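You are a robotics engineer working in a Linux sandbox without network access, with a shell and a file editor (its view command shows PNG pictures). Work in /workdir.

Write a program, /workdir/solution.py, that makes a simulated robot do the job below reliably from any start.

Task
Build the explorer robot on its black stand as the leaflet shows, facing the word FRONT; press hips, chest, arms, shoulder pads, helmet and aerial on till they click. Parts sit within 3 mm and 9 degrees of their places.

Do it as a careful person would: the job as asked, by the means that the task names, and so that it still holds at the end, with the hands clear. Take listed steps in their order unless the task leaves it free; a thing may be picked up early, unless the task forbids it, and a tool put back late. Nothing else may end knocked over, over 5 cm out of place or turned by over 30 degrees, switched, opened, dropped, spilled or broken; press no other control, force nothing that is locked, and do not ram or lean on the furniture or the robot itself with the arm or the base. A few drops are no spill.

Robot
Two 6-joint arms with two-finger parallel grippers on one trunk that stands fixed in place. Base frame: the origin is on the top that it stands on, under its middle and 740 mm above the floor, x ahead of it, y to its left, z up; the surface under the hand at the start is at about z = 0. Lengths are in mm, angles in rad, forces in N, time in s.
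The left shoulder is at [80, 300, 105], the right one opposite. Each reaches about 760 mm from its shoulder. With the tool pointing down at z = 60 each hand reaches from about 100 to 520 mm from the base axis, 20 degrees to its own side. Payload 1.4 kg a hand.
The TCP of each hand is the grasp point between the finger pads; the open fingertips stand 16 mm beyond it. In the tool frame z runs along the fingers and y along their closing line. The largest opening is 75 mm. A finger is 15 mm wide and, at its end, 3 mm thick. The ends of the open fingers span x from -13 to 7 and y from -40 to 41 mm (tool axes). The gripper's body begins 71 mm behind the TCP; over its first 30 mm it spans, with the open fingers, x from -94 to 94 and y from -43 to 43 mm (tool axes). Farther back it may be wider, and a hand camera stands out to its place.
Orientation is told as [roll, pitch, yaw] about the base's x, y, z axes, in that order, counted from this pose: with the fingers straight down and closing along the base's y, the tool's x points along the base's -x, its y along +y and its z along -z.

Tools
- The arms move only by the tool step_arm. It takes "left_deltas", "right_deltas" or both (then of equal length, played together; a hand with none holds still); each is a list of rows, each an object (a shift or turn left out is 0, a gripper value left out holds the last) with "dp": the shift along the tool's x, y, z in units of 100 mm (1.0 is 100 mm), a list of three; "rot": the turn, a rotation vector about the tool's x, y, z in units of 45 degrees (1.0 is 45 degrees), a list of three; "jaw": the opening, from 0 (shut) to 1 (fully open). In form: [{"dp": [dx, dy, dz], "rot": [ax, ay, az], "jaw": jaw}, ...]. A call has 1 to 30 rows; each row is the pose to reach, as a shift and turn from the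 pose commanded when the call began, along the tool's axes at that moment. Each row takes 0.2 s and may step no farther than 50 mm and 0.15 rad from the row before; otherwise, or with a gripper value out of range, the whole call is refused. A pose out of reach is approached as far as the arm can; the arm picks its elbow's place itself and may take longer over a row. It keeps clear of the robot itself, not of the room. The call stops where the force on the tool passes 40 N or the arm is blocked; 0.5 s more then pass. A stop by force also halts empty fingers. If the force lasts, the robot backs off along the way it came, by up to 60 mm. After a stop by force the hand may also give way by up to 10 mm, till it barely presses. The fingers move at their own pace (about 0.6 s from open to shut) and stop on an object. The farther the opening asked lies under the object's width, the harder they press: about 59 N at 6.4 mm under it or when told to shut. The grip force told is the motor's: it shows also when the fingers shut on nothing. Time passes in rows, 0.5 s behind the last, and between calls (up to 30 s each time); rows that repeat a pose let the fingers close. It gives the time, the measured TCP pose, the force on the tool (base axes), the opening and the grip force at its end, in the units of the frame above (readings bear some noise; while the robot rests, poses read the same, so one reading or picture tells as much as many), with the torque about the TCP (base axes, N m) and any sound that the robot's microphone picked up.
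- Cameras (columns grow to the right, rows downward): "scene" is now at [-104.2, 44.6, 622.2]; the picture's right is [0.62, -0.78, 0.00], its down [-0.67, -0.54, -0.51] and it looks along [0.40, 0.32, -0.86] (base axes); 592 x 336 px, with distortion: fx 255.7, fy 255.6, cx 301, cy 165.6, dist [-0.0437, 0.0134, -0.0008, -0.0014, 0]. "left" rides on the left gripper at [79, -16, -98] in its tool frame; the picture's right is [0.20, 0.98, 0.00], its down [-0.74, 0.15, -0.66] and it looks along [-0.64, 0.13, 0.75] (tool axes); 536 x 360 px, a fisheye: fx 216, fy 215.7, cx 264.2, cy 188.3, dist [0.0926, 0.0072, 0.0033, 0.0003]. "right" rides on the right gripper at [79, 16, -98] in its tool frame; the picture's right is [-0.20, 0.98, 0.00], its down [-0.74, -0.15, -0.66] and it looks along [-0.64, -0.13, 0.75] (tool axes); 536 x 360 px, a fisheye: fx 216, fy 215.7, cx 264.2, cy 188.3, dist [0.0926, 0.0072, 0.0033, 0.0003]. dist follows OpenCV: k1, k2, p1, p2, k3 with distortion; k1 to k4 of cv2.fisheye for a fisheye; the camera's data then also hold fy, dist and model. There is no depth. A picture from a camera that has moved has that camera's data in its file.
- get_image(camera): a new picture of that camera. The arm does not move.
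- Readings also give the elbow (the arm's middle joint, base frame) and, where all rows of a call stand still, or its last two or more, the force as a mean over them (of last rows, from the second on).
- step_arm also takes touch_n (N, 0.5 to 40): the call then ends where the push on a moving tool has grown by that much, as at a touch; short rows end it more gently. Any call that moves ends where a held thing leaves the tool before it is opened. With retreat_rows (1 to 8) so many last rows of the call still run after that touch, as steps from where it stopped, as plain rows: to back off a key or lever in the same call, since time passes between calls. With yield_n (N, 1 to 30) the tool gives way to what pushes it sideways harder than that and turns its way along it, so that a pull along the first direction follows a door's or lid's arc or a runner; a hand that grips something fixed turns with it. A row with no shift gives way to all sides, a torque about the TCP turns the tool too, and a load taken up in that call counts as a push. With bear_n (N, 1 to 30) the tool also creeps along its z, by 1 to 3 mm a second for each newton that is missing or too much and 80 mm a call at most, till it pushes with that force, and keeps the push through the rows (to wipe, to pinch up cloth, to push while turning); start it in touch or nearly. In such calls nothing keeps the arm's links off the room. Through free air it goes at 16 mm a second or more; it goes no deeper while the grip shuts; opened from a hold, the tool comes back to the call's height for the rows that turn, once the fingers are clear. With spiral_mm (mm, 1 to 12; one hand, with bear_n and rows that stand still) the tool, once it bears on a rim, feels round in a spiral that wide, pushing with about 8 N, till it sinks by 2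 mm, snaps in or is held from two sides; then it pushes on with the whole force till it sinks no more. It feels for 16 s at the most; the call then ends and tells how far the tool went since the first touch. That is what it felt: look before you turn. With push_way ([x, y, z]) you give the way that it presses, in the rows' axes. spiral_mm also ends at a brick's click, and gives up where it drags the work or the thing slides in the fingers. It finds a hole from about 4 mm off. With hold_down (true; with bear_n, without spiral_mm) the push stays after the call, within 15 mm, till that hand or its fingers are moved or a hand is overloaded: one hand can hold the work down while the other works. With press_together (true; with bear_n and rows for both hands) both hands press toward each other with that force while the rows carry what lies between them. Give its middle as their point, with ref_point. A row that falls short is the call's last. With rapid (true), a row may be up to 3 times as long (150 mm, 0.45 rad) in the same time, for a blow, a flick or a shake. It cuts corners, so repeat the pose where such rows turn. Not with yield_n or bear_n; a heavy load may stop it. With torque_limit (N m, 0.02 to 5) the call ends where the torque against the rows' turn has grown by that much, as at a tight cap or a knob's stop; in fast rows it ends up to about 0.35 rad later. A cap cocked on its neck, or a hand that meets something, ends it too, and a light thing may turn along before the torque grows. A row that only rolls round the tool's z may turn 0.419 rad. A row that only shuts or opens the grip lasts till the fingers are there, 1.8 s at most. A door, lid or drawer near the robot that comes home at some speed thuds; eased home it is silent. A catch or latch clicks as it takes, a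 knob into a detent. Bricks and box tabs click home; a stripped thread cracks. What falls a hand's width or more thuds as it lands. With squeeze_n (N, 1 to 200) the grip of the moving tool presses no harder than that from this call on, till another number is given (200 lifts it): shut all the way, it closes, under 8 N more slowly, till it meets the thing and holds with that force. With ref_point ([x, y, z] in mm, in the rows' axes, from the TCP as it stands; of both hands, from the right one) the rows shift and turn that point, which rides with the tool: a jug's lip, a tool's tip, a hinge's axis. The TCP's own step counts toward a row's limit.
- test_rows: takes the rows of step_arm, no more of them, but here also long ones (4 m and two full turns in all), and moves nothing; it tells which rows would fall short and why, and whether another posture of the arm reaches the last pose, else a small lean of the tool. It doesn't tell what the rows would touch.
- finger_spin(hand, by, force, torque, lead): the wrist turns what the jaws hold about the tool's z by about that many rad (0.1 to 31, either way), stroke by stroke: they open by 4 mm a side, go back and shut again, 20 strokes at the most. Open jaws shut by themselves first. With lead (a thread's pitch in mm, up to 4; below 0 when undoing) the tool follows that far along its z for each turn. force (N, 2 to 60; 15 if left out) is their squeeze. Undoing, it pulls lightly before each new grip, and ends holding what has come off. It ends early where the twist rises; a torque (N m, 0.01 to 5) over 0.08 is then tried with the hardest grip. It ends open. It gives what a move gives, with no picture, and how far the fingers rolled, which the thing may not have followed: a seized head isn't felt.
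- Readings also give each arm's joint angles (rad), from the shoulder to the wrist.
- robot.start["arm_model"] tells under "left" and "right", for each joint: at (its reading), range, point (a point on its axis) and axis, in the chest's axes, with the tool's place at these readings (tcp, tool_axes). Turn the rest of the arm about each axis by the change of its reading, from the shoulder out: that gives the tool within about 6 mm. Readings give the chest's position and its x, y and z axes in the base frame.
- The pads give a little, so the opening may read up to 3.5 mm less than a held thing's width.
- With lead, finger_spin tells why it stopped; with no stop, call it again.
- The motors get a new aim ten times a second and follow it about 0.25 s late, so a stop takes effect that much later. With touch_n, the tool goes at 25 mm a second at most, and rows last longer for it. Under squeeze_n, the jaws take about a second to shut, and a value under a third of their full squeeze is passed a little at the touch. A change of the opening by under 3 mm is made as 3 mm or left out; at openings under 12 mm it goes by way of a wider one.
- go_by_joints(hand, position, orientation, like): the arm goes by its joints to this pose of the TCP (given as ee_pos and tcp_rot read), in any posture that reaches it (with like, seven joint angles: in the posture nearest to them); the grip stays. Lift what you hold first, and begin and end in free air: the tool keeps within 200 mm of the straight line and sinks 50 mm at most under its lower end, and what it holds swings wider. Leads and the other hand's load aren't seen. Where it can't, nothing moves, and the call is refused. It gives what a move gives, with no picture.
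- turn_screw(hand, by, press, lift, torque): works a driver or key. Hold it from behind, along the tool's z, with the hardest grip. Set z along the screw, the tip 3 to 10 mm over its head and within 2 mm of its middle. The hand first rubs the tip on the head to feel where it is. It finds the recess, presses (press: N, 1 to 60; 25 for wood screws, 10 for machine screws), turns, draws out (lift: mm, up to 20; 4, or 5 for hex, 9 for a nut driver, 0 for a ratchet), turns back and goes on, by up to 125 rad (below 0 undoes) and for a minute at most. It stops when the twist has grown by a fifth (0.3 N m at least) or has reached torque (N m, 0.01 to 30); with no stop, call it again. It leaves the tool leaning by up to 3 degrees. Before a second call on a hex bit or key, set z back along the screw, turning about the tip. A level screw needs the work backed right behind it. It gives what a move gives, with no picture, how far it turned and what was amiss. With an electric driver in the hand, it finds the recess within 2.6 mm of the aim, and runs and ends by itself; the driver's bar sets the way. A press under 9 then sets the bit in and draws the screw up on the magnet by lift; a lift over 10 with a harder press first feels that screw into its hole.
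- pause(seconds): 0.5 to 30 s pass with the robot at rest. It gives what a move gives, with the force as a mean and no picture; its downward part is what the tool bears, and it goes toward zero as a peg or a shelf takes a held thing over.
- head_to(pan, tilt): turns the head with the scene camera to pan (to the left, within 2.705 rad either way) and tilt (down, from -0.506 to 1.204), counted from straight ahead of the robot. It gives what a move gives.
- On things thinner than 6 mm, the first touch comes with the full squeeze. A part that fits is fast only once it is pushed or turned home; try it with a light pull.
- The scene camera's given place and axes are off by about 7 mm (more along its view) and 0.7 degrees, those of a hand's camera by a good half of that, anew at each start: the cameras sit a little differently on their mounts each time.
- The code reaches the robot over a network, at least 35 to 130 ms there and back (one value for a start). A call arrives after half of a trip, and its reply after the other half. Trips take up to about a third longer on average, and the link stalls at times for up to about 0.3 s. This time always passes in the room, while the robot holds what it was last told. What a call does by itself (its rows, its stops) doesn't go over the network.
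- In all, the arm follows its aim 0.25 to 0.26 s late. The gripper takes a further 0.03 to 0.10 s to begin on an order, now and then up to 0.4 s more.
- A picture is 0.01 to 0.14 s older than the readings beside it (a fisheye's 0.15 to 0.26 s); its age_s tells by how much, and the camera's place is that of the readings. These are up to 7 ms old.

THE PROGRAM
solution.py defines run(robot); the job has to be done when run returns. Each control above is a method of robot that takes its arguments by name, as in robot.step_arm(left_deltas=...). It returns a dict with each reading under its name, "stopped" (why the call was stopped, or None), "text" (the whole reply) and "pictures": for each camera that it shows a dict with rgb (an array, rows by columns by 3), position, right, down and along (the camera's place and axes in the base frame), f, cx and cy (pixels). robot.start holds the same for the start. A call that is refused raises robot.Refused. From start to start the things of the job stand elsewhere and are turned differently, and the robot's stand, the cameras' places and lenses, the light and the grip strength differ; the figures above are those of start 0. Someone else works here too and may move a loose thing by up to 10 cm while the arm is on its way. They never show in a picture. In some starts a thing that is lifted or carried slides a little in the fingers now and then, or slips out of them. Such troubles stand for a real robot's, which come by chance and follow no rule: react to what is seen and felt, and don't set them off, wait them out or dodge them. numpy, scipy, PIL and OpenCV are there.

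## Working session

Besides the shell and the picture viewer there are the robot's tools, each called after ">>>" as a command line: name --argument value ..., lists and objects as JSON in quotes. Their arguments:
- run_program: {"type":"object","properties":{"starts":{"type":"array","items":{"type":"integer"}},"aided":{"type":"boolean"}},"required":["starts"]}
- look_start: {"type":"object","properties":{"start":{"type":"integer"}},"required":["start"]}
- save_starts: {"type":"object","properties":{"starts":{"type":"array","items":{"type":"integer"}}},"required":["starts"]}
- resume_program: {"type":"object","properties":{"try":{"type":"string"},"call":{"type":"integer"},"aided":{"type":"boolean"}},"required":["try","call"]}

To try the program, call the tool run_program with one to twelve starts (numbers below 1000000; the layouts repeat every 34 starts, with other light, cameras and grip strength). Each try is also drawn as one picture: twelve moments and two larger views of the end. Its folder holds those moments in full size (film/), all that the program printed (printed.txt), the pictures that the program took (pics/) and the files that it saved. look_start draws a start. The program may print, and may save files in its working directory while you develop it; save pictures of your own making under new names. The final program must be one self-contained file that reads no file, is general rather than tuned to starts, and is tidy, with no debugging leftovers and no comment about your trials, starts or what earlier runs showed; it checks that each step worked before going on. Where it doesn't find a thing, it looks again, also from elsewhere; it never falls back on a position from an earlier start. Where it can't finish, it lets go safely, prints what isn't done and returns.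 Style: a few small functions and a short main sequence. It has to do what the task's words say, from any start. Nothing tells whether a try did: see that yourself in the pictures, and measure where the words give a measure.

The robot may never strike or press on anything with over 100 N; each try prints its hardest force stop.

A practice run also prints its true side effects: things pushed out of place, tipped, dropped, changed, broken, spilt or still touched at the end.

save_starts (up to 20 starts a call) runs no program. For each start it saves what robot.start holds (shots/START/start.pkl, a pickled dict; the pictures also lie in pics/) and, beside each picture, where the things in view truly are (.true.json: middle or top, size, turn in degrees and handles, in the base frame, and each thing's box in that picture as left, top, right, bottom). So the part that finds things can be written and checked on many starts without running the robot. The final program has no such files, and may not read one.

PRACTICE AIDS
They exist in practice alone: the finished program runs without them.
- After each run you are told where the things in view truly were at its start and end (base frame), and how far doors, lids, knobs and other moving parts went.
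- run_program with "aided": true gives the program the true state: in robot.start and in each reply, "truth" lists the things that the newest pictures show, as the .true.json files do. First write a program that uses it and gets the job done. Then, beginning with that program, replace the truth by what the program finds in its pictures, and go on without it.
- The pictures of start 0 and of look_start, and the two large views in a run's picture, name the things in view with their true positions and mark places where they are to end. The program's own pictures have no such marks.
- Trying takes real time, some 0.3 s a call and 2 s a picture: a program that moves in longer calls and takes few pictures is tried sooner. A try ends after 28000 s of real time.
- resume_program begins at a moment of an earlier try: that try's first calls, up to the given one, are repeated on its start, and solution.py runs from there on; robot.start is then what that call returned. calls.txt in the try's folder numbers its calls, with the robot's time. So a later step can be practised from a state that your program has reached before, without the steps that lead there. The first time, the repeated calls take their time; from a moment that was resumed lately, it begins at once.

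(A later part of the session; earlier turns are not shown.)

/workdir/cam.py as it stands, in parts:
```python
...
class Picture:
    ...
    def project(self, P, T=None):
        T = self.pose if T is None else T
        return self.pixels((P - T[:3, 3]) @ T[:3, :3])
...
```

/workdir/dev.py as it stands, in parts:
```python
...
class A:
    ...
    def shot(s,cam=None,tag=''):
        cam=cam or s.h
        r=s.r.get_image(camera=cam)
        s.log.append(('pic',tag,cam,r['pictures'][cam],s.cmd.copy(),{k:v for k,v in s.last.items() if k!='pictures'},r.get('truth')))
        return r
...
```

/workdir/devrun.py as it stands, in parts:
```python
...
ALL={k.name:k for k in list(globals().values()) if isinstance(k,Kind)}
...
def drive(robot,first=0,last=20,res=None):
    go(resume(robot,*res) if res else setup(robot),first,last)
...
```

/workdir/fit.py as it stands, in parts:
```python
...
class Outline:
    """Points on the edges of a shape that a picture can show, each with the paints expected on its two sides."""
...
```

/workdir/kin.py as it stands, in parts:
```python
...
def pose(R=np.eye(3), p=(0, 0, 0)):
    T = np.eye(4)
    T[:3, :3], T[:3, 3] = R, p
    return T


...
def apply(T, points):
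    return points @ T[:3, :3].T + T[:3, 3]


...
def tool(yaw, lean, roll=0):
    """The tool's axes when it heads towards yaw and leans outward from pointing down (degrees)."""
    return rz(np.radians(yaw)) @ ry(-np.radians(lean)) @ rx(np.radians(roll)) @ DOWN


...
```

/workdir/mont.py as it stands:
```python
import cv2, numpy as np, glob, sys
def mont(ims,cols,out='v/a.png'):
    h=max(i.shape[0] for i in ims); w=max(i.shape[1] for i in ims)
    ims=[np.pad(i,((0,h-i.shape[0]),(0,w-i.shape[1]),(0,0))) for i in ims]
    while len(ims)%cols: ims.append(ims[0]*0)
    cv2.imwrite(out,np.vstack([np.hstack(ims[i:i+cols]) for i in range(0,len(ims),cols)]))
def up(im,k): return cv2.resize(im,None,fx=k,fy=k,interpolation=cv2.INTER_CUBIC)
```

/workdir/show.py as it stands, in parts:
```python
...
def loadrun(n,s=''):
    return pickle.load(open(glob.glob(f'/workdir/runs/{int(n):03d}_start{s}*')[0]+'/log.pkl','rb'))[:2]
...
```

```bash
cd /workdir; cat fit.py scene.py; cat show.py sm.sh pr.sh st.py t35.py t39.py exp.py
```

```text
from shapes import *

class Outline:
    """Points on the edges of a shape that a picture can show, each with the paints expected on its two sides."""

    def __init__(self, shape, T, pic, others=(), spacing=3.0):
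        eye = pic.pose[:3, 3]; self.pic = pic; shape = pic.own or shape
        facing = shape.planes @ (inv(T) @ pic.pose[:, 3]) > 0
        a, b, f, g = shape.edges.T
        sharp = np.einsum("ij,ij->i", shape.planes[f, :3], shape.planes[g, :3]) < .9
        a, b, f, g = shape.edges[(facing[f] != facing[g]) | (facing[f] & sharp)].T
        corners = pic.project(apply(T, shape.points))
        count = np.minimum(np.linalg.norm(corners[a] - corners[b], axis=1) / spacing + .65, 60).astype(int)
        part = (np.arange(count.sum()) - np.repeat(np.cumsum(count) - count, count) + .5) / np.repeat(count, count)
        a, b, f = (np.repeat(v, count) for v in (a, b, f))
        P = apply(T, shape.points[a] + (shape.points[b] - shape.points[a]) * part[:, None])
        along = unit(shape.points[b] - shape.points[a]) @ T[:3, :3].T
        ray, far = unit(P - eye), np.linalg.norm(P - eye, axis=1)
        side = unit(np.cross(ray, along) + 1e-9)
        rays = unit(np.vstack([ray - side * .002, ray + side * .002]))
        reach, face = shape.cast(T, eye, rays)
        paint, own = np.where(reach < np.inf, shape.paint[face], ANY), reach < np.inf
        for other, U in [*others, *pic.blockers]:
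            d, k = other.cast(U, eye, rays)
            paint, own, reach = np.where(d < reach, other.paint[k], paint), own & (reach <= d), np.minimum(d, reach)
        reach, face, paint, own = (v.reshape(2, -1) for v in (reach, face, paint, own))
        mine = own & (shape.solid[face] == shape.solid[f])
        seen = mine.any(0) & (mine | (reach > far * .985)).all(0)
        flush = own.all(0) & (paint[0] == paint[1]) & ((shape.planes[face[0], :3] * shape.planes[face[1], :3]).sum(1) > .9)
        uv = pic.project(P)
        keep = seen & ~flush & pic.shows(uv)
        self.points, self.uv, self.paint, self.source = P[keep], uv[keep], paint[:, keep], (a[keep], b[keep], part[keep])
        step = pic.project(P + along * .1)[keep] - self.uv
        across = pic.project(P + side * .1)[keep] - self.uv
        self.normal = unit(step[:, ::-1] * [1, -1] + 1e-12)
        gain = (across * self.normal).sum(1) * 10
        self.normal *= np.sign(gain)[:, None]
        self.slope = side[keep] * np.abs(gain)[:, None]
        self.weight = np.where(self.paint[0] == self.paint[1], .3, 1.0)

    def motion(self, pivot):
        """Pixels that each edge point moves across its edge for a shift, and a turn about pivot, of the shape."""
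        return np.hstack([self.slope, np.cross(self.points - pivot, self.slope)])

    def profile(self, reach):
        """How well the picture shows each edge at half-pixel steps across it."""
        n = int(2 * reach); s = np.arange(-n - 5, n + 6) / 2
        uv = self.uv[:, None] + self.normal[:, None] * s[:, None]
        along = self.normal[:, None, ::-1] * [1, -1]
        c = sum(sample(self.pic.rgb, uv + k * along) for k in (-1, 0, 1)) / 3
        cut = lambda v, k: v[:, 5 + k:v.shape[1] - 5 + k]
        level = np.sqrt(cut(c, 0).sum(-1) + 30) * .8
        fine, wide = (np.linalg.norm(cut(c, k) - cut(c, -k), axis=-1) / level for k in (2, 5))
        peak = cut(np.pad(fine, ((0, 0), (5, 5)), "edge"), -2) + cut(np.pad(fine, ((0, 0), (5, 5)), "edge"), 2)
        strong = np.minimum(fine, wide) * np.clip(2 * fine / (peak + 1e-3), 0, 1.5) ** 2
        score = strong / (strong + 1.5)
        if self.pic.tints is not None:
            tints = sample(self.pic.tints, uv)
            for k, way in ((0, -4), (1, 4)):
                mine, facing = self.paint[k, :, None], self.paint[1 - k, :, None]
                like = likeness(cut(tints, way), np.where(mine == ANY, facing, mine))
                score *= np.where(mine == ANY, 1 - .5 * like * (facing != ANY), np.minimum(.15 + 1.4 * like, 1))
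        return score, fine

    def misses(self, reach):
        """Pixels from each edge point to the edge that the picture shows, and how far that can be trusted."""
        score, fine = self.profile(reach + .5)
        s = (np.arange(fine.shape[1]) - fine.shape[1] // 2) / 2
        l, m, r = fine[:, :-2], fine[:, 1:-1], fine[:, 2:]
        value = score[:, 1:-1] * (m >= l) * (m > r)
        i, k = np.arange(len(m)), (value / (1 + (s[1:-1] / reach) ** 2)).argmax(1)
        l, m, r = l[i, k], m[i, k], r[i, k]
        return s[1:-1][k] + np.clip((r - l) / (2 * m - l - r + 1e-6), -1, 1) / 4, value[i, k] * self.weight

def search(shape, T, pics, axes, spans, others=(), pivot=None, steps=7):
    """The best pose on a lattice about T; axes are the six-vectors of shift and turn along which it spans."""
    pivot = apply(T, shape.middle) if pivot is None else pivot
    lattice = np.stack(np.meshgrid(*[np.linspace(-s, s, 2 * steps + 1) for s in spans]), -1).reshape(-1, len(spans)) @ axes
    total = np.zeros(len(lattice))
    for pic in pics:
        line = Outline(shape, T, pic, others, 4.0)
        if len(line.uv):
            offset = np.rint(2 * line.motion(pivot) @ lattice.T).astype(int)
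            n = min(np.abs(offset).max() + 1, 120)
            score = line.profile(n / 2)[0]
            width = int(n / steps / 2) * 2 + 1
            score = cv2.blur(cv2.dilate(score, np.ones((1, width), np.uint8)), (width, 1))
            total += line.weight @ np.take_along_axis(score, np.clip(offset, -n, n) + n, 1)
    return moved(T, lattice[total.argmax()], pivot)

def refine(shape, T, pics, info, others=(), anchor=None, reaches=(3, 2, 1.5, 1.5)):
    """Fits the edges; info (6 by 6) ties the pose to anchor. Gives the pose, the share of edges found and their number."""
    anchor = T if anchor is None else anchor
    for reach in reaches:
        pivot = T[:3, 3]; J, e, w, full = [np.zeros((0, 6))], [[]], [[]], [[]]
        for pic in pics:
            line = Outline(shape, T, pic, others)
            if len(line.uv):
                miss, trust = line.misses(reach)
                J.append(line.motion(pivot)); e.append(miss); w.append(trust); full.append(line.weight)
        J, e, w, full = (np.concatenate(v) for v in (J, e, w, full))
        d, off = np.zeros(6), difference(anchor, T)
        for scale in (reach / 2, reach / 3, reach / 3):
            W = w / (1 + ((e - J @ d) / scale) ** 2) ** 2
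            d = np.linalg.solve(J.T * W @ J + info, J.T * W @ e + info @ off)
        T = moved(T, d, pivot)
    return T, float(W.sum() / (full.sum() + 3)), float(full.sum())

LEVEL = np.eye(6)[[0, 1, 5]]
STANDING = np.diag([1e-2, 1e-2, 1e4, 1e7, 1e7, 3.0])
LEANING = np.diag([1e-2, 1e-2, 3, 300, 300, 3.0])
from parts import *


def pixels_over(pic, shape, T, most=np.inf):
    """The pixels (about most of them at the most) that a shape covers: place, distance, face, and the area that each stands for."""
    corners = pic.project(apply(T, shape.dots))
    low, high = np.maximum(corners.min(0), 0), np.minimum(corners.max(0), np.array(pic.rgb.shape[1::-1]) - 1)
    step = max(1, np.sqrt(np.maximum(high - low, 0).prod() / most))
    uv = np.stack(np.meshgrid(*[np.arange(np.ceil(a), b, step) for a, b in zip(low, high)]), -1).reshape(-1, 2)
    reach, face = shape.cast(T, pic.pose[:3, 3], pic.rays(uv) @ pic.pose[:3, :3].T)
    hit = reach < np.inf
    return uv[hit], reach[hit], face[hit], step ** 2

class View:
    """A picture with what is known in it: for each pixel how far off the known thing is, and how well it or the table explains the tint."""

    def __init__(self, pic, known):
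        self.pic = pic
        self.explained = np.maximum(likeness(pic.tints, MAT, 1), likeness(pic.tints, WOOD, 1))
        y, x = np.indices(self.explained.shape)
        self.depth = np.where(np.hypot(x - pic.centre[0], y - pic.centre[1]) > 1.2 * pic.focal[0], 0, 1e4).astype(np.float32)
        self.depth[[0, -1]] = self.depth[:, [0, -1]] = 0
        for shape, T in [*pic.blockers, *known]:
            self.cover(shape, T)

    def cover(self, shape, T):
        uv, reach, face, _ = pixels_over(self.pic, shape, T)
        x, y = uv.astype(int).T
        front = reach < self.depth[y, x]
        x, y, face = x[front], y[front], face[front]
        self.explained[y, x] = likeness(self.pic.tints[y, x], shape.paint[face], shape.planes[face, :3] @ T[2, :3])
        depth = np.full_like(self.depth, 1e4)
        depth[y, x] = reach[front]
        self.depth = np.minimum(self.depth, cv2.erode(depth, np.ones((5, 5), np.uint8)))

    def index(self, uv):
        return tuple(np.clip(np.rint(uv[..., k]).astype(int), 0, self.depth.shape[1 - k] - 1) for k in (1, 0))

    def sees(self, points):
        """Whether nothing known hides the points, and their pixels."""
        at = self.index(self.pic.project(points))
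        return self.depth[at] > np.linalg.norm(points - self.pic.pose[:3, 3], axis=-1), at

    def gain(self, shape, T, shifts=np.zeros((1, 3)), most=300):
        """For each shift of a shape: how many pixels' worth it explains that nothing else does, and how many of its pixels show."""
        uv, reach, face, area = pixels_over(self.pic, shape, T, most)
        middle = apply(T, shape.middle)
        at = self.index(uv + (self.pic.project(middle + shifts) - self.pic.project(middle))[:, None])
        shown = (self.depth[at] > reach) * area
        like = likeness(self.pic.tints[at], shape.paint[face], shape.planes[face, :3] @ T[2, :3])
        return np.array([(shown * (like - self.explained[at])).sum(1), shown.sum(1)])

def slid(shape, T, views, span, steps=6, most=300):
    """The level shift of T, within span, that explains the views best: gain and pose."""
    shifts = np.array([(x, y, 0) for x in range(-steps, steps + 1) for y in range(-steps, steps + 1)]) * span / steps
    gain = sum(view.gain(shape, T, shifts, most)[0] for view in views)
    return gain.max(), pose(p=shifts[gain.argmax()]) @ T

def spun(T, angle, pivot):
    return moved(T, np.r_[0, 0, 0, 0, 0, angle], pivot)

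def match(kinds, place, views, known, span, fallen):
    """The thing of one of these kinds that best explains the views about a place, and how well its pixels and edges agree."""
    rough = []
    for kind in kinds:
        for rest, _ in kind.rests if fallen else [(np.eye(4), 1)]:
            foot = apply(rest, kind.shape.dots)
            foot = foot[foot[:, 2] < 10].mean(0) * [1, 1, 0]
            tries = [slid(kind.shape, pose(rz(yaw), [*place[:2], MAT_TOP]) @ pose(p=-foot) @ rest, views[:4], span, 5, 200)
                     for yaw in np.radians(np.arange(0, 360 / (kind.turns if rest[2, 2] > .99 else 1), 18))]
            rough += [(gain, T, kind) for k, (gain, T) in enumerate(tries) if gain >= max(tries[k - 1][0], tries[k + 1 - len(tries)][0])]
    fine = []
    for gain, T, kind in sorted(rough, key=lambda r: -r[0])[:5]:
        if gain > max(r[0] for r in rough) * .7 > 0:
            thing = Thing(kind, T)
            fine.append((*settle(thing, views, known, span / 4), len(fine), thing))
    if not fine:
        return None, 0
    thing = max(fine)[-1]
    return thing, settle_any_way(thing, views, known, 3)

def settle_any_way(thing, views, known, span):
    """Like settle, but also tries the quarter turns that would make the thing look different. Gives how well the best agrees."""
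    count = 4 // min(thing.kind.turns, 4) if thing.upright else 1
    twins = [Thing(thing.kind, thing.pose @ pose(rz(k * np.pi / 2))) for k in range(count)]
    fits = np.array([settle(twin, views, known, span) for twin in twins])
    best = (fits[:, 0] * np.r_[1.02, np.ones(count - 1)]).argmax()
    thing.pose = twins[best].pose
    return fits[best, 1]

def settle(thing, views, known, span):
    """Fits a thing that stands about where it is thought to. Gives its gain, and how well its pixels and edges agree."""
    shape, pics = thing.shape, [view.pic for view in views]
    T = max([slid(shape, spun(thing.pose, a, thing.middle), views, span, 4) for a in (-.14, 0, .14)], key=lambda r: r[0])[1]
    others = in_the_way(known, shape, T, pics)
    thing.pose, share, _ = refine(shape, search(shape, T, pics, LEVEL, (4, 4, .2), others, steps=4), pics, thing.freedom, others)
    gain, area = sum(view.gain(shape, thing.pose, most=1500)[:, 0] for view in views)
    return gain * (share + .3), gain / (area + 1) * share

def in_the_way(known, shape, T, pics):
    """Those of the known shapes that may hide this one in the pictures."""
    way = np.vstack([np.linspace(pic.pose[:3, 3], apply(T, shape.middle), 20) for pic in pics])
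    return [(other, U) for other, U in known if other is not BODY and other.gap(U, way).min() < shape.radius]

class Scene:
    """Finds things in a set of posed pictures, one after the other, at the spots where no picture shows the table."""
    CELL = 3.0

    def __init__(self, pics, known):
        self.known = list(known)
        self.views = [View(pic, known) for pic in pics]
        x, y = np.meshgrid(np.arange(0, 860, self.CELL), np.arange(-210, 860, self.CELL))
        self.cells = np.dstack([x, y, np.full_like(x, 6)])

    def add(self, thing):
        self.known.append((thing.shape, thing.pose))
        for view in self.views:
            view.cover(thing.shape, thing.pose)
        return thing

    def unexplained(self):
        """For each cell, how sure the pictures are that something unknown stands there."""
        sights = [(view, *view.sees(self.cells)) for view in self.views]
        filled = np.min([np.where(shown, 1 - view.explained[at], 1) for view, shown, at in sights], 0)
        return filled * (sum(shown for _, shown, _ in sights) > (len(sights) > 3))

    def spots(self, size, count):
        """The middles of unexplained patches of about this size, the clearest first."""
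        known, untried = None, np.hypot(*(self.cells[..., :2] - [60, 300]).T).T < 800
        for _ in range(count):
            if known != len(self.known):
                known, filled = len(self.known), self.unexplained()
                clear = cv2.GaussianBlur(filled, (0, 0), size / 5 / self.CELL) - 1.5 * cv2.GaussianBlur(filled, (0, 0), (size + 25) / self.CELL)
            if (clear * untried).max() < .15:
                return
            place = self.cells.reshape(-1, 3)[(clear * untried).argmax()]
            yield place
            if known == len(self.known):
                untried &= np.linalg.norm(self.cells - place, axis=-1) > 25

    def views_of(self, place):
        around = place + np.array([[0, 0, 0], [12, 0, 10], [-12, 0, 10], [0, 12, 10], [0, -12, 10]])
        worth = [view.sees(around)[0].mean() ** 2 / np.linalg.norm(view.pic.pose[:3, 3] - place) for view in self.views]
        return [self.views[k] for k in np.argsort(worth)[:-7:-1] if worth[k] > 0]

    def confirms(self, thing, things):
        """Whether the thing still stands about where it did; its pose is measured anew."""
        twin, views = Thing(thing.kind, thing.pose), self.views_of(thing.middle)
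        others = [(t.shape, t.pose) for t in things if t is not thing]
        quality = settle(twin, views, others, 5)[1] if views else 1
        if DEBUG: print('    confirm', thing.kind.name, round(quality, 3))
        if quality > .07:
            thing.pose = twin.pose
        return quality > .07

    def find(self, kinds, size=22, tries=60, fallen=False):
        """Looks for one thing for each kind in the list; gives those that it finds."""
        missing, found, doubtful = list(kinds), [], []
        for place in self.spots(size, tries if kinds else 0):
            views = self.views_of(place)
            tints = np.vstack([view.pic.tints[view.sees(place + [[0, 0, 0], [0, 0, 8]])[1]] for view in views])[:, None]
            likely = [kind for kind in dict.fromkeys(missing) if likeness(tints, kind.paints).max(1).mean() > .2]
            thing, quality = match(likely, place, views, self.known, size, fallen)
            if DEBUG: print('   ', place[:2], len(views), len(likely), thing and thing.kind.name, round(quality, 3))
            if quality > .09:
                missing.remove(thing.kind); found.append(self.add(thing))
            elif quality > .05:
                doubtful.append((thing, views))
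            if not missing:
                return found
        for thing, views in doubtful:
            if thing.kind in missing and len(views) > min(2, len(self.views) - 1) and settle(thing, views, self.known, 4)[1] > .065:
                missing.remove(thing.kind); found.append(self.add(thing))
        return found

    def find_among(self, kind, poses):
        """Looks for a thing that can only have about one of these poses."""
        views = self.views_of(np.mean([apply(T, kind.shape.middle) for T in poses], 0))
        thing = Thing(kind, max(poses, key=lambda T: slid(kind.shape, T, views, 2, 1, 600)[0]) if views else None)
        quality = settle(thing, views, self.known, 1)[1] if views else 0
        if DEBUG: print('   ', kind.name, round(quality, 3))
        return [self.add(thing)] if quality > .06 else []

    def find_leaflet(self, stand):
        """The leaflet stands behind the stand: its foot is the straight edge of a wide unexplained patch."""
        filled = self.unexplained().astype(np.float32)
        inside = [(x, -84, 0) for x in range(-200, 201, 20)]
        outside = [(x, -108, 0) for x in range(-220, 221, 20)] + [(x, y, 0) for x in (-228, 228) for y in (-92, -86)] * 2
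        shifts = np.array([(x, y, 0) for x in range(-200, 201, 6) for y in range(140, 380, 5)])
        best = []
        for turn_by in np.radians(range(-16, 17, 2)):
            at = lambda points: apply(stand.pose, shifts[:, None] + np.array(points) @ rz(turn_by).T)[..., :2]
            level = lambda points: sample(filled, (at(points) - self.cells[0, 0, :2]) / self.CELL).mean(1)
            score = level(inside) - level(outside)
            best.append((score.max(), turn_by, tuple(shifts[score.argmax()])))
        score, turn_by, shift = max(best)
        pics, T = [view.pic for view in self.views], stand.pose @ pose(rz(turn_by), shift)
        for span in (24, 8):
            T = search(LEAFLET.shape, T, pics, LEVEL @ np.kron(np.eye(2), T[:3, :3].T), (span, span / 2, span / 600), [(stand.shape, stand.pose)])
        T, share, _ = refine(LEAFLET.shape, T, pics, STANDING, [(stand.shape, stand.pose)])
        if DEBUG: print('leaflet', score, share)
        return [self.add(Thing(LEAFLET, T))] if score > .5 else []
DEBUG = False
from devrun import *
from look import virt
from mont import *
import glob
def loadrun(n,s=''):
    return pickle.load(open(glob.glob(f'/workdir/runs/{int(n):03d}_start{s}*')[0]+'/log.pkl','rb'))[:2]
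def overlay(shot,k=2):
    p,things,held,in_hand,idx=shot[:5]
    im=up(p.rgb[:,:,::-1].copy(),k); p=copy.copy(p); p.rgb=p.rgb.astype(np.float32)
    L=[(ALL[n].shape,T) for n,T in things if n!=held and n in ALL]
    if held: L.append((ALL[held].shape,p.tool@in_hand))
    p.blockers=p.blockers[:1]
    for s,T in L:
        if np.linalg.norm(T[:3,3]-p.pose[:3,3])>330 or not p.shows(p.project(apply(T,s.middle)),-40): continue
        for u in Outline(s,T,p,[o for o in L if o[1] is not T],3).uv: cv2.circle(im,(int((u[0]+.5)*k*8-4),int((u[1]+.5)*k*8-4)),6,(0,255,255),-1,cv2.LINE_AA,3)
    return im
if __name__=='__main__':
    shots,log=loadrun(*sys.argv[1].split(':'))
    ims=[overlay(shots[int(i)])[80:640,236:836] for i in sys.argv[2:]]
    print(len(shots)); mont(ims,min(3,len(ims)))
#!/bin/bash
# summary of a run: sm.sh RUN
for d in /workdir/runs/$(printf %03d $1)_start*; do echo "== ${d##*start}"; grep -E "^(step|[0-9]+ |Trace|[A-Za-z]*Error|not done|Not done)" $d/printed.txt | cut -c1-100 | uniq -c | awk '$2~/^[0-9]+$/{sub(/\)/,"",$(NF-4)); printf "%s:%s ", $2, $(NF-4); next}{n=$1; $1=""; print "\n   " $0 (n>1?" x" n:"")}END{print ""}'; done
#!/bin/bash
# compact print of a run's log: pr.sh RUN [from-regex] [start] [to-regex]
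f=$(ls -d /workdir/runs/$(printf %03d $1)_start${3}*|head -1)/printed.txt
sed -n "/${2:-.}/,/${4:-NEVER}/p" $f | sed 's/  */ /g; s/\[ /[/g; s/ \]/]/g; s/\(\[[^]]*\]\)/\1/g; s/\([0-9]\.[0-9]\)[0-9]\{2,\}/\1/g' | python3 -c "
import sys,re
for l in sys.stdin:
    l=re.sub(r'\[([^\]\']*)\]',lambda m:'['+' '.join(('%.1f'%float(x)).replace('-0.0','0').replace('.0','') for x in m.group(1).split())+']' if re.fullmatch(r'[-0-9. e]*',m.group(1)) else m.group(0),l.rstrip())
    if l: print(l[:170])"
from show import *
def state(run,start,step):
    u=Un(open(f'/workdir/runs/{run:03d}_start{start}/state{step}.pkl','rb')); u.robot=None; job=CUR['job']=u.load(); job.arm.shunned=[]; return job
def listing(job):
    for t in job.things:
        if t not in job.built: print('  ',t.kind.name,t.pose[:3,3].round(0),'up',t.pose[2,:3].round(1),'yaw %d'%np.degrees(np.arctan2(t.pose[1,0],t.pose[0,0])),'az/r %d %d'%job.bearing(t.middle))
lean=lambda T:round(np.degrees(np.arctan2(-T[2,0],-T[2,2])))
def tellplan(p,T=None): print(p and ('cost %.1f w %d'%(p.cost,p.width),p.goal is not None and p.goal[:3,3].round(),p.first[:3,3].round()))
import sys,re,glob,collections,numpy as np
rows=collections.defaultdict(list)
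for run in sys.argv[1:]:
  for f in sorted(glob.glob('/workdir/runs/%03d_start*/printed.txt'%int(run))):
    for blk in re.split(r'\n(?=\d+ [a-z ]+ \(call)','\n'+open(f).read())[1:]:
        name=' '.join(blk.split('(')[0].split()); eng=re.findall(r'  engaged \[(.*?)\]',blk)
        if not eng: continue
        co=len(re.findall('coaxed',blk)); last=re.findall(r'(?:  engaged|coaxed \[.*?\]) \[(.*?)\]',blk)[-1].split()
        rows[name].append('%d%s(%.0f,%.0f)'%(len(eng),'c'*(co==len(eng)),float(last[0]),float(last[1])))
for k,v in rows.items(): print('%-16s'%k,' '.join(v).replace('-0,','0,').replace('-0)','0)'))
from show import *
shots,log=loadrun(*sys.argv[1].split(':'))
names=sys.argv[2].split(','); R=rz(np.radians(-135))
for rng in sys.argv[3:]:
  a,b=map(int,rng.split('-')); last=None
  for i,(n,kw,r) in enumerate(log):
    if a<=i<=b and r.get('truth'):
        s=' | '.join('%s %d,%d %d-%d y%d t%d'%(t['name'].split()[-1][:4],*t['centre'][:2],*t['foot_top_z'],t['yaw'],t['tilt']) for t in r['truth'] if any(k.strip('^') in t['name'] and (k[0]!='^' or t['foot_top_z'][0]>50) for k in names))
        if s!=last or r.get('heard') or r.get('stopped'):
            F='F%d,%d,%d T%.1f,%.1f'%(*np.rint(np.array(r['left_wrist_force'])@R),*(np.array(r['left_ft_torque'])@R)[:2]) if 'left_wrist_force' in r else ''
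            print(i,n[:3],len(kw.get('left_deltas',[])),F,(r.get('heard') or '').upper(),(r.get('stopped') or '')[:60],s)
        last=s
from devrun import *
def tell(job,tag,names=('hip','arm')):
    r=job.arm.reply; log=job.arm.robot.log; heard=' '.join(x[2].get('heard') or '' for x in log[CUR.get('told',0):]).split(); CUR['told']=len(log)
    F=np.array(r['left_wrist_force'])@rz(np.radians(-135)); Tq=np.array(r['left_ft_torque'])@rz(np.radians(-135))
    print(tag,'F',np.round(F,0),'T%.2f,%.2f'%tuple(Tq[:2]),'z%.1f'%r['left_ee_pos'][2],' '.join(heard).upper(),' '.join('%s[%d %d]t%d'%(t['name'].split()[-1][0],*t['foot_top_z'],t['tilt']) for t in r.get('truth',[]) if any(k in t['name'] for k in names) and t['foot_top_z'][0]>50))
def begin(robot,run,step,call,opening):
    job=resume(robot,run,step,call); arm=job.arm; arm.snaps=arm.pops=0; arm.shunned=[]; arm.read(robot.start); arm.opening=opening; arm.take_over(); arm.snaps=arm.pops=0
    return job,arm
FX=rz(np.radians(-135))@X
FY=np.cross(Z,FX)
def wrench(arm,base,point,F,M):
    R=arm.cal.trunk()[:3,:3]
    arm.send([base+jac(arm.q,point).T@np.r_[F@R,M@R]/STIFFNESS]*2)
```

```bash
cd /workdir; cat > solution.py <<'E'
import sys; sys.path.insert(0,'/workdir')
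from devrun import *
def run(robot): drive(robot)
E
python3 t35.py 33 ; ./sm.sh 33; cat > idx.py <<'E'
from show import *
shots,log=loadrun(*sys.argv[1].split(':'))
a,b=int(sys.argv[2]),int(sys.argv[3])
print(' '.join('%d@%d:%s'%(i,s[4],(s[2] or '-')[:6].replace(' ','')) for i,s in enumerate(shots) if a<=s[4]<=b))
E
```

```text
0 boot           1(1,0) 1(-1,-1) 1(1,0) 1c(0,1)
1 boot           1(0,-1) 2c(0,1) 1(0,0) 1(0,0)
2 shin           1(0,1) 1(0,0) 3(-1,1) 1(1,1)
3 shin           1(1,0) 1(0,0) 1c(0,1) 1(0,0)
4 thigh          1(1,0) 1(0,0) 1c(0,0) 1(1,-1)
5 thigh          1(1,0) 1(-1,0) 1(0,0) 1(1,-1)
6 hips           1(0,0) 1(0,0) 1(0,0) 1(0,0)
7 waist          3(1,-1) 1c(0,-2) 1(1,-1) 2(2,-1)
8 chest          4(2,0) 1(1,-1) 1c(3,0) 4(3,0)
9 right arm      1(0,-1) 1(1,0) 1(-1,-1) 1c(0,0)
10 left arm      1(0,-1) 2(-1,-1) 1c(2,0) 1(-1,0)
11 shoulder pad  1c(1,0) 1(1,0) 1(1,0) 1(0,0)
12 shoulder pad  1c(4,-1) 4c(3,0) 8c(3,0) 1(0,0)
13 backpack      1(1,-1) 1(1,-1) 1(0,-2) 1(0,-1)
14 tank          1c(5,-6) 5(0,-1) 3(-1,1) 1(0,1)
15 tank          1(1,0) 2(1,-1) 1(1,0)
16 helmet        1(1,-1) 1(0,0) 1c(-1,-1)
17 aerial        5(-1,-1) 1(0,1)
18 flag          1(1,-1)
19 lantern       6(2,-3)
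== 0
0:26 1:46 2:68 3:96 4:115 5:133 6:159 7:213 
    step 8: the helmet does not stand where it was put
8:319 9:468 10:498 11:543 12:577 13:608 14:629 15:660 16:684 17:721 
    step 18: the aerial cannot be brought to its place x10

== 1
0:26 1:48 2:91 3:116 4:170 5:188 6:213 7:237 8:262 
    step 9: stopped in row 6 (left hand): the held thing left the tool; the commanded pose is now the me
9:357 
    step 10: there is no way to grip the helmet

    step 10: stopped in row 29 (left hand): the held thing left the tool; the commanded pose is now the
10:504 11:553 12:603 
    step 13: no free way
13:747 14:786 
    step 15: the tank is not home
15:947 
    step 16: the tank cannot be brought to its place x10

== 3
0:26 1:53 2:82 3:136 4:163 5:204 6:230 7:316 8:341 9:392 10:440 
    step 11: no free way
11:535 12:564 13:772 14:811 15:883 16:935 17:966 18:1081 
    step 19: no free way
19:1131 
== 5
0:26 1:59 2:91 3:112 4:148 5:181 6:202 7:227 8:266 9:416 
    step 10: a straight move is out of reach
10:531 
    step 11: the left arm or a part near it is not where it was

    step 11: the left arm is not home
11:720 12:751 
    step 13: a pose was out of reach

    step 13: stopped in row 27 (left hand): the arm was blocked (arm near the robot's body); the command
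13:855 14:879 15:897 16:928 17:973 
    step 18: the aerial is not home

    step 18: the aerial cannot be brought to its place x9
```

```bash
cd /workdir; ./pr.sh 33 "^12 sh" 3 "^13 " | head -70; python3 idx.py 33:3 564 772
```

```text
12 shoulder pad (call 564) wall 796 cpu 160
 plan 9.9 w 28 lean 40.0
 seen shoulder pad 0.18 [-0.5 -0.1 0 0 0 -0.8]
 gripped -1.0 share 0.24 in hand [1 0.2 0.6 -3 0.1 -3.8]
 SLID 0.23 0.33 [-1 -1 0.3 -2.8 3.1 0]
 S 0.33 0.29 [0.3 0.1 0.1] at [2.2 -0.5 21] rot [-0.5 -4.1 0]
 S 0.3 0.32 [0.3 0.1 0.5] at [-0.2 -2.7 3.8] rot [0.7 -0.2 0]
 miss [3.7 -0.8 -1.3] 0
 S 0.3 0.33 [0 0.1 -0.1] at [0.8 -1.6 3.6] rot [1 -0.5 -0.1]
 miss [3.9 -0.2 0.1] 2
 engaged [0.5 -0.7 -0.1] [-0.9 -0.1 2.9]
 coaxed [0 0 0] [0.1 -0.8 0.2] [-0.6 1.7 -0.8]
 S 0.3 0.34 [0.2 0 -0.3] at [0.9 -0.5 19.7] rot [0.2 -0.8 -0.1]
 S 0.33 0.32 [0 0.1 0.1] at [0.3 -2.9 4.2] rot [0.7 -0.3 0.4]
 miss [4.4 -1 -0.9] 0
 S 0.33 0.34 [0.2 0.1 0.1] at [1.1 -1 4.4] rot [1.1 -0.6 0.2]
 miss [4.8 0.5 0.7] 5
 S 0.32 0.33 [0 0.2 0] at [0.7 -2.1 4.9] rot [0.9 -0.5 0.3]
 miss [5.2 -0.2 -0.2] 7
 engaged [0.4 -0.6 -0.3] [-1.1 0.3 2.9]
 coaxed [0 0 0] [0.6 -0.3 0.3] [-1.2 0.6 -1]
 S 0.29 0.26 [-0.1 -0.1 -0.4] at [0.5 0.6 20.1] rot [-0.1 -0.8 0.4]
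 S 0.33 0.34 [0.2 -0.2 0.6] at [-1.2 -1.9 5.2] rot [0.4 0.1 0.1]
 miss [5 -0.7 -1.8] 1
 S 0.31 0.35 [0 0.2 -0.4] at [0.8 -0.1 4.5] rot [0.9 -0.6 -0.2]
 miss [5 0 0.9] 5
 S 0.3 0.32 [0.1 0 0.1] at [-0.1 -1.2 5.5] rot [0.6 -0.3 0]
 miss [5.7 -0.3 -0.4] 8
 engaged [-0.7 0 0] [-2.5 -0.3 2.5]
 coaxed [0 0 0] [-0.3 0.1 0.4] [0.2 0.7 -0.4]
 S 0.29 0.33 [-0.3 0 -0.3] at [-0.2 -0.1 20.1] rot [-0.6 -0.7 -0.3]
 S 0.32 0.33 [0.1 -0.2 0.3] at [0.6 -1.2 2.8] rot [0.2 -0.2 0.1]
 miss [2.4 -0.3 -1.5] 0
 S 0.29 0.36 [0 0.2 -0.1] at [2.5 0.3 2.2] rot [0.6 -0.9 -0.2]
 miss [2.6 0.2 0.9] 6
 S 0.3 0.34 [0.1 0 0.1] at [1.3 -1.4 3.1] rot [0.2 -0.5 0.1]
 miss [3.1 -0.5 -0.9] 5
 engaged [2 0.3 -1.2] [-2 -0.4 2.2]
 coaxed [0 0 0] [3 -0.6 -4] [-0.1 1.2 -1.5]
 S 0.3 0.33 [-0.1 -0.2 -0.3] at [3.3 0 15.7] rot [-1.1 -1.8 -0.1]
 S 0.31 0.31 [0.1 0.1 0.1] at [-0.5 -3 4.4] rot [0.4 0.2 0]
 miss [4.8 -0.5 -0.1] 1
 engaged [-1.1 -1.8 0] [-3.2 -0.3 2.7]
 coaxed [0 0 0] [-0.1 -1.5 0.6] [0.1 0.8 -0.2]
 S 0.28 0.31 [-0.1 -0.2 -0.1] at [-0.4 -1.9 19.9] rot [-0.5 -0.2 0]
 S 0.31 0.31 [0.1 0.1 0.3] at [1.5 -4 5.2] rot [0.9 -0.3 -0.1]
 miss [5.6 -0.6 -0.4] 4
 S 0.31 0.32 [0 0.1 0.2] at [1.4 -3.3 5.5] rot [1.2 -0.3 -0.1]
 miss [5.7 0.1 -0.2] 4
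 engaged [0.8 -1.8 -0.1] [-2 0.5 1.7]
 coaxed [0 0 0] [1.1 -1.6 0.2] [-0.6 -0.7 0.9]
 S 0.28 0.33 [-0.1 -0.2 -0.5] at [1.3 -1 19.6] rot [-0.1 -0.8 -0.1]
 S 0.31 0.36 [0.1 0 0] at [0.8 -0.4 3.7] rot [0.6 -0.1 0.3]
 miss [3.8 -1.1 -1.1] 0
 S 0.29 0.34 [-0.1 0.2 0] at [2 1.2 3.3] rot [1 -0.7 0.1]
 miss [3.8 -0.2 0.8] 8
 S 0.3 0.35 [0.1 0.1 -0.1] at [1.6 1.1 3.9] rot [1 -0.5 0.1]
 miss [4.2 0.1 0.4] 4
 engaged [1.5 1.9 -0.3] [-0.6 0.1 2.6]
 coaxed [0 0 0] [1.6 1.8 0.2] [0.8 0.1 0]
 S 0.29 0.29 [-0.1 0 -0.1] at [2 1.6 19.9] rot [0.2 -0.8 0.1]
 S 0.32 0.31 [0 -0.4 0.6] at [2.2 -4.1 4.9] rot [0.6 -0.1 0.2]
 miss [4.9 -1.1 -1.6] 0
 S 0.3 0.32 [-0.1 0.1 -0.1] at [3.6 -1.6 4.7] rot [1.2 -0.7 0]
 miss [5 0.6 0.7] 8
 S 0.31 0.32 [0.1 0.2 -0.4] at [3.7 -2.3 5] rot [1.1 -0.7 0]
 miss [5.5 0.1 0.6] 5
 engaged [2.8 -0.4 -1.9] [-0.8 -1.2 1.4]
 coaxed [0 0 0] [2.5 -0.2 -4] [0 -0.5 -0.2]
 down [2.9 0.2 6.2] [-0.6 -1.9 4] rot [1.2 -0.4 -0.2]
111@564:- 112@567:- 113@570:- 114@574:should 115@577:should 116@580:should 117@589:should 118@592:should 119@598:should 120@606:should 121@615:should 122@619:should 123@625:should 124@634:should 125@643:should 126@646:should 127@653:should 128@659:should 129@673:should 130@677:should 131@686:should 132@693:should 133@698:should 134@707:should 135@710:should 136@719:should 137@724:should 138@733:should 139@736:should 140@745:should 141@751:should 142@772:-
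```

```bash
cd /workdir; cat > zoom.py <<'E'
from show import *
def zoomed(shot,k=6,half=55,raw=False):
    p,things,held,in_hand,idx=shot[:5]
    p=copy.copy(p); p.rgb=p.rgb.astype(np.float32)
    L=[(ALL[n].shape,T) for n,T in things if n!=held or np.linalg.norm(T[:3,3]-(p.tool@in_hand)[:3,3])>25]
    c=p.tool[:3,3]
    if held: L.append((ALL[held].shape,p.tool@in_hand)); c=apply(p.tool@in_hand,ALL[held].mouth)
    c=np.rint(p.project(c)).astype(int); x0,y0=np.clip(c-half,0,np.array([536,360])-2*half)
    im=cv2.resize(p.rgb.astype(np.uint8)[y0:y0+2*half,x0:x0+2*half,::-1],None,fx=k,fy=k,interpolation=cv2.INTER_CUBIC)
    if raw: return im
    p.blockers=p.blockers[:1]
    for j,(s,T) in enumerate(L+p.blockers):
        if np.linalg.norm(T[:3,3]-p.pose[:3,3])>330: continue
        col=(0,0,255) if held and j==len(L)-1 else (0,255,0) if j==len(L) else (0,255,255)
        q=copy.copy(p)
        if j==len(L): q.blockers=[]
        for u in Outline(s,T,q,[o for o in L if o[1] is not T],2).uv-[x0,y0]: cv2.circle(im,(int((u[0]+.5)*k*8-4),int((u[1]+.5)*k*8-4)),8,col,-1,cv2.LINE_AA,3)
    return im
if __name__=='__main__':
    shots,log=loadrun(*sys.argv[1].split(':'))
    ims=[zoomed(shots[int(i.strip('r'))],5,60,i.endswith('r')) for i in sys.argv[2:]]
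    mont(ims,min(3,len(ims)))
E
python3 zoom.py 33:3 114r 114 116r 116 141r 141
```

```text
(no output)
```

View /workdir/v/a.png

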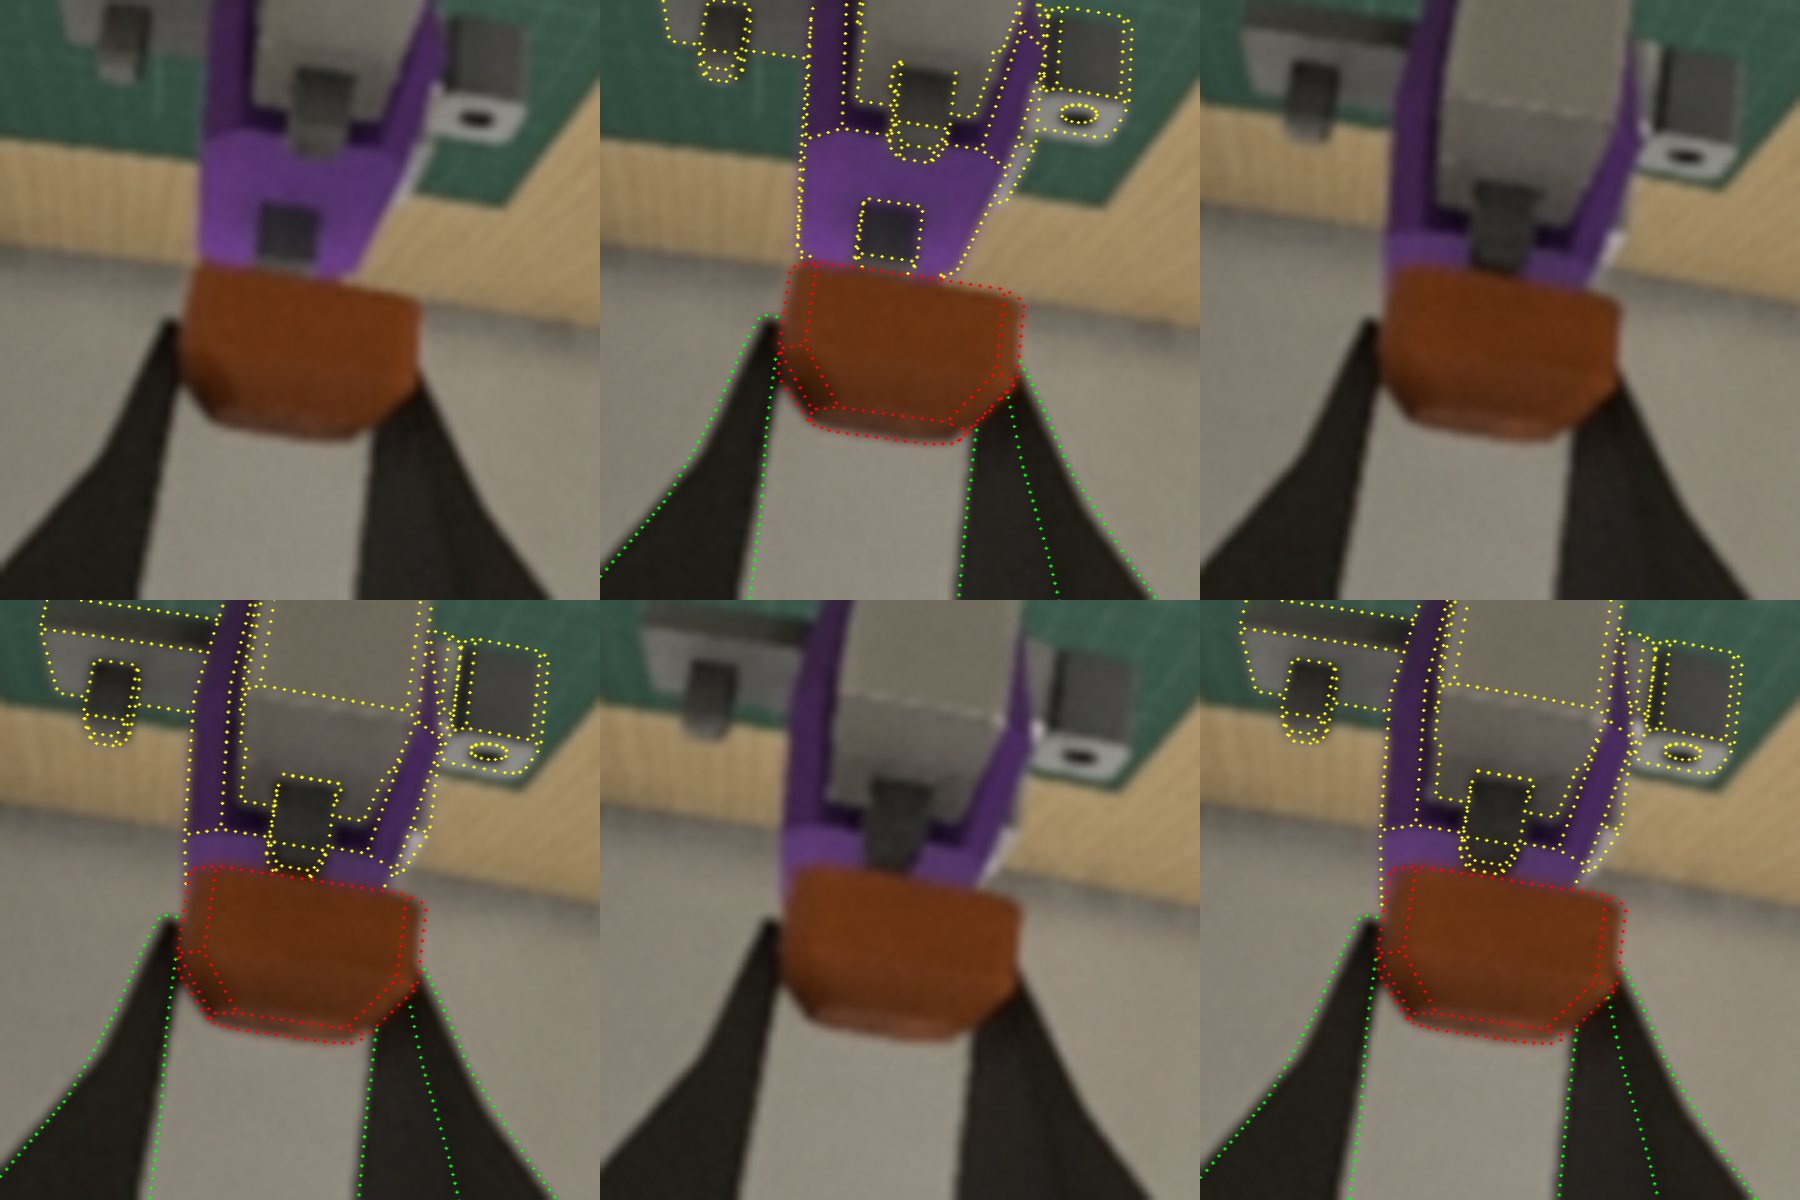

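```bash
cd /workdir; cat > t44.py <<'E'
from show import *
# chest estimate in the stand's first frame, per shot
for st in sys.argv[2:]:
    shots,log=loadrun(sys.argv[1],st)
    S=[T for n,T in shots[0][1] if n=='stand'][0]
    out=[];last=None
    for i,(p,things,held,ih,idx) in enumerate(shots[:-1]):
        nxt=dict(shots[i+1][1])
        if held!=last and last and 'chest' in nxt:
            C=inv(S)@nxt['chest']; H=inv(S)@nxt['hips']
            tr=[t for t in log[idx-1][2].get('truth',[]) if t['name']=='purple chest' and t['foot_top_z'][0]>100]
            if C[2,3]>100: out.append('%s:%.1f,%.1f(%s)'%(last[:7],C[0,3],C[1,3],tr and '%.0f,%.0f'%tuple(tr[0]['centre'][:2]@rz(np.radians(-135))[:2,:2]+[480,-127]) or ''))
        last=held
    print(st,' '.join(out))
E
python3 t44.py 33 0 1 3 5; python3 -c "
from show import *
shots,log=loadrun(33,3)
print([t for t in log[600][2]['truth'] if 'chest' in t['name']])"
```

```text
0 chest:0.8,0.7(1,14) right a:0.9,-0.1(1,14) left ar:0.9,-0.1(1,14) left ar:1.1,-0.5(-0,14) shoulde:1.7,-0.0(1,14) shoulde:1.5,-0.3(1,14) backpac:0.7,0.4(1,14) tank:0.7,0.4(1,14) tank:0.7,0.4(1,14) helmet:0.9,1.1(1,14)
1 chest:0.7,0.3(1,14) right a:0.7,0.3(1,14) aerial:0.7,0.3(1,14) right a:1.0,-0.3(1,14) left ar:1.0,-0.3(1,14) left ar:0.5,-0.6(-0,14) shoulde:1.5,-0.6(-0,14) shoulde:1.5,-0.6(-0,14) shoulde:0.5,-0.7(-0,14) backpac:0.3,-1.0(-0,14) tank:0.3,-1.0(-0,14) tank:0.3,-1.0(-0,14)
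3 chest:0.8,0.3(1,14) right a:0.7,-0.7(1,14) left ar:0.7,-0.7(1,14) left ar:0.6,-0.9(1,14) shoulde:0.8,-0.9(1,14) shoulde:-0.1,-0.5(1,14) backpac:0.2,-1.0(1,14) tank:0.2,-1.0(1,14) tank:0.2,-1.0(1,14) helmet:1.1,-0.4(1,14) aerial:1.1,-0.4(1,14) flag:1.1,-0.4(1,14)
5 chest:0.9,0.5(1,14) helmet:0.9,0.5(1,14) right a:0.9,0.5(1,14) right a:1.4,-0.1(1,14) aerial:1.4,-0.1(1,14) left ar:1.4,-0.1(1,14) left ar:1.3,0.0(1,14) shoulde:1.5,0.0(1,14) shoulde:1.5,0.0(1,14) shoulde:0.9,-0.1(1,14) backpac:0.9,-0.2(1,14) tank:0.9,-0.2(1,14) tank:0.9,-0.2(1,14) helmet:0.5,-1.5(1,14) aerial:0.5,-1.5(1,14)
[{'name': 'purple chest', 'centre': [439.0, 239.0, 178.0], 'size': [93.0, 65.0, 58.0], 'yaw': -135.0, 'tilt': 0, 'foot_top_z': [149.0, 207.0]}]
```

```bash
cd /workdir; ./pr.sh 33 "^17 ae" 5 "not home" | head -30; python3 idx.py 33:5 973 1010;  ./pr.sh 33 "^14 tank" 1 "not home" | grep -v miss | head -50; python3 idx.py 33:1 786 900
```

```text
17 aerial (call 973) wall 1358 cpu 306
 plan 10.5 w 16 lean 52.0
 seen aerial 0.12 [4.6 2 0 0 0 6]
 gripped -0.4 share 0.12 in hand [-1.2 -0.2 1 -1.3 0 -1]
 S 0.13 0.19 [0.3 -0.6 0.5] at [-1.9 -2.3 19.5] rot [-0.1 -0.3 0.3]
 S 0.12 0.21 [0.3 0 -0.2] at [0.8 0.3 3.3] rot [0.8 -0.6 0]
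 miss [3.6 1.5 0.9] 4
 S 0.13 0.22 [-0.7 0.6 -0.9] at [0 -1.3 3.2] rot [0.4 -0.5 0.3]
 miss [3 0.3 -0.7] 4
 SLID 0.09 0.13 [0.9 0.7 1.8 0.5 -0.5 0]
 S 0.13 0.23 [0.6 -0.2 0.2] at [0.5 -0.9 4.8] rot [0.6 -0.2 -0.1]
 miss [4.9 1.1 0] 6
 engaged [0.1 0.5 -6.2] [-0.5 0.4 -0.2]
 down [0.8 1.1 1.2] [1.4 -1.2 1.1] rot [0.1 -0.1 0]
 press 44 [4.4 -0.5 -9] [-0.2 1.1 33.9] 7 0 rot [-0.6 -1.8 -0.1]
 mounted 0.02 [0 0 -10.9 0 0 2]
step 18: the aerial is not home
230@973:- 231@976:- 232@979:- 233@983:aerial 234@990:aerial 235@995:aerial 236@1002:aerial
14 tank (call 786) wall 1155 cpu 265
 plan 1.8 w 16 lean 36.0
 seen tank 0.22 [-1 0.7 0 0 0 -1.8]
 gripped -1.4 share 0.15 in hand [1.9 -0.3 0.5 -0.6 0 -0.8]
 SLID 0.15 0.27 [2.7 -1.7 -0.9 -1.3 -1.3 0]
 S 0.27 0.36 [-0.4 0.2 0.1] at [0.5 2.9 19.6] rot [1.6 -0.2 -0.1]
 S 0.21 0.32 [-0.1 -0.2 0.1] at [0.6 -1.2 4.4] rot [0.6 0 0.1]
 engaged [-0.5 -0.1 -1.5] [-0.8 -0.1 1.9]
 coaxed [0 0 0] [-1 -1.5 -0.6] [-1.2 -0.3 0]
 S 0.25 0.37 [-0.5 0 -0.8] at [-0.7 -1.5 18.8] rot [-0.6 -0.7 0.1]
 S 0.21 0.3 [0 -0.1 -0.2] at [0.5 -2.3 4.3] rot [0.1 0 0]
 S 0.21 0.27 [-0.1 0 -0.3] at [2.4 -1.2 5.2] rot [0.6 -0.2 -0.2]
 S 0.2 0.14 [0.1 0.1 -0.4] at [0.6 -1.7 5.8] rot [0.6 -0.2 -0.1]
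 engaged [0.3 -0.4 -1.4] [-1.2 -0.2 1.1]
 coaxed [0 0 0] [-0.6 -1.8 -0.4] [-2.5 -1.1 -2.1]
 S 0.25 0.4 [-0.1 0.2 0.4] at [0.7 -1.2 17.6] rot [-0.2 -0.5 -0.1]
 S 0.21 0.3 [0.1 -0.1 -0.1] at [-0.4 -0.6 4.1] rot [0.3 0.1 0.1]
 SLID 0.2 0.26 [1.2 -0.8 -1.1 2.8 2.8 0]
 S 0.26 0.29 [0.1 0.2 -0.3] at [0.3 2 4.6] rot [-3.3 -0.3 -0.2]
 S 0.26 0.27 [0.2 -0.2 0.4] at [0.2 -0.2 4.1] rot [-3.9 -0.1 0.1]
 engaged [-1.1 0.2 -2.4] [-2.7 -0.5 0.8]
 coaxed [0 0 0] [-0.7 -0.8 -1.7] [-0.8 0 -0.4]
 S 0.28 0.4 [0 0 0.1] at [-0.6 0.1 16.7] rot [-4.8 -0.7 0.1]
 S 0.28 0.17 [0 -0.1 0.3] at [2.4 0.6 4.1] rot [0 0.9 0.1]
 S 0.28 0.12 [0.1 -0.1 0.5] at [3 -0.8 4.5] rot [-0.3 0.8 0.1]
 S 0.27 0.08 [0 0 0] at [2.1 2.4 -0.6] rot [-0.2 1.7 0.8]
 engaged [2.3 -0.7 -5.8] [-1.1 -0.2 -1.5]
 down [0.7 1 9] [1.3 1.1 4.1] rot [0.9 0.9 0]
 mounted 0.02 [0 0 12.5 0 0 -0.2]
step 15: the tank is not home
195@786:- 196@789:- 197@792:- 198@796:tank 199@799:tank 200@808:tank 201@811:tank 202@822:tank 203@828:tank 204@838:tank 205@841:tank 206@846:tank 207@853:tank 208@862:tank 209@870:tank 210@881:tank 211@892:tank
```

```bash
cd /workdir; cat > zoom2.py <<'E'
from zoom import *
ims=[]
for a in sys.argv[1:]:
    if ':' in a: shots,log=loadrun(*a.split(':'))
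    else: ims.append(zoomed(shots[int(a.strip('r'))],4,56,a.endswith('r')))
mont(ims,min(4,len(ims)))
E
python3 zoom2.py 33:5 232 233 234r 234 33:1 197 198r 198 199 208 209 210r 210
```

```text
(no output)
```

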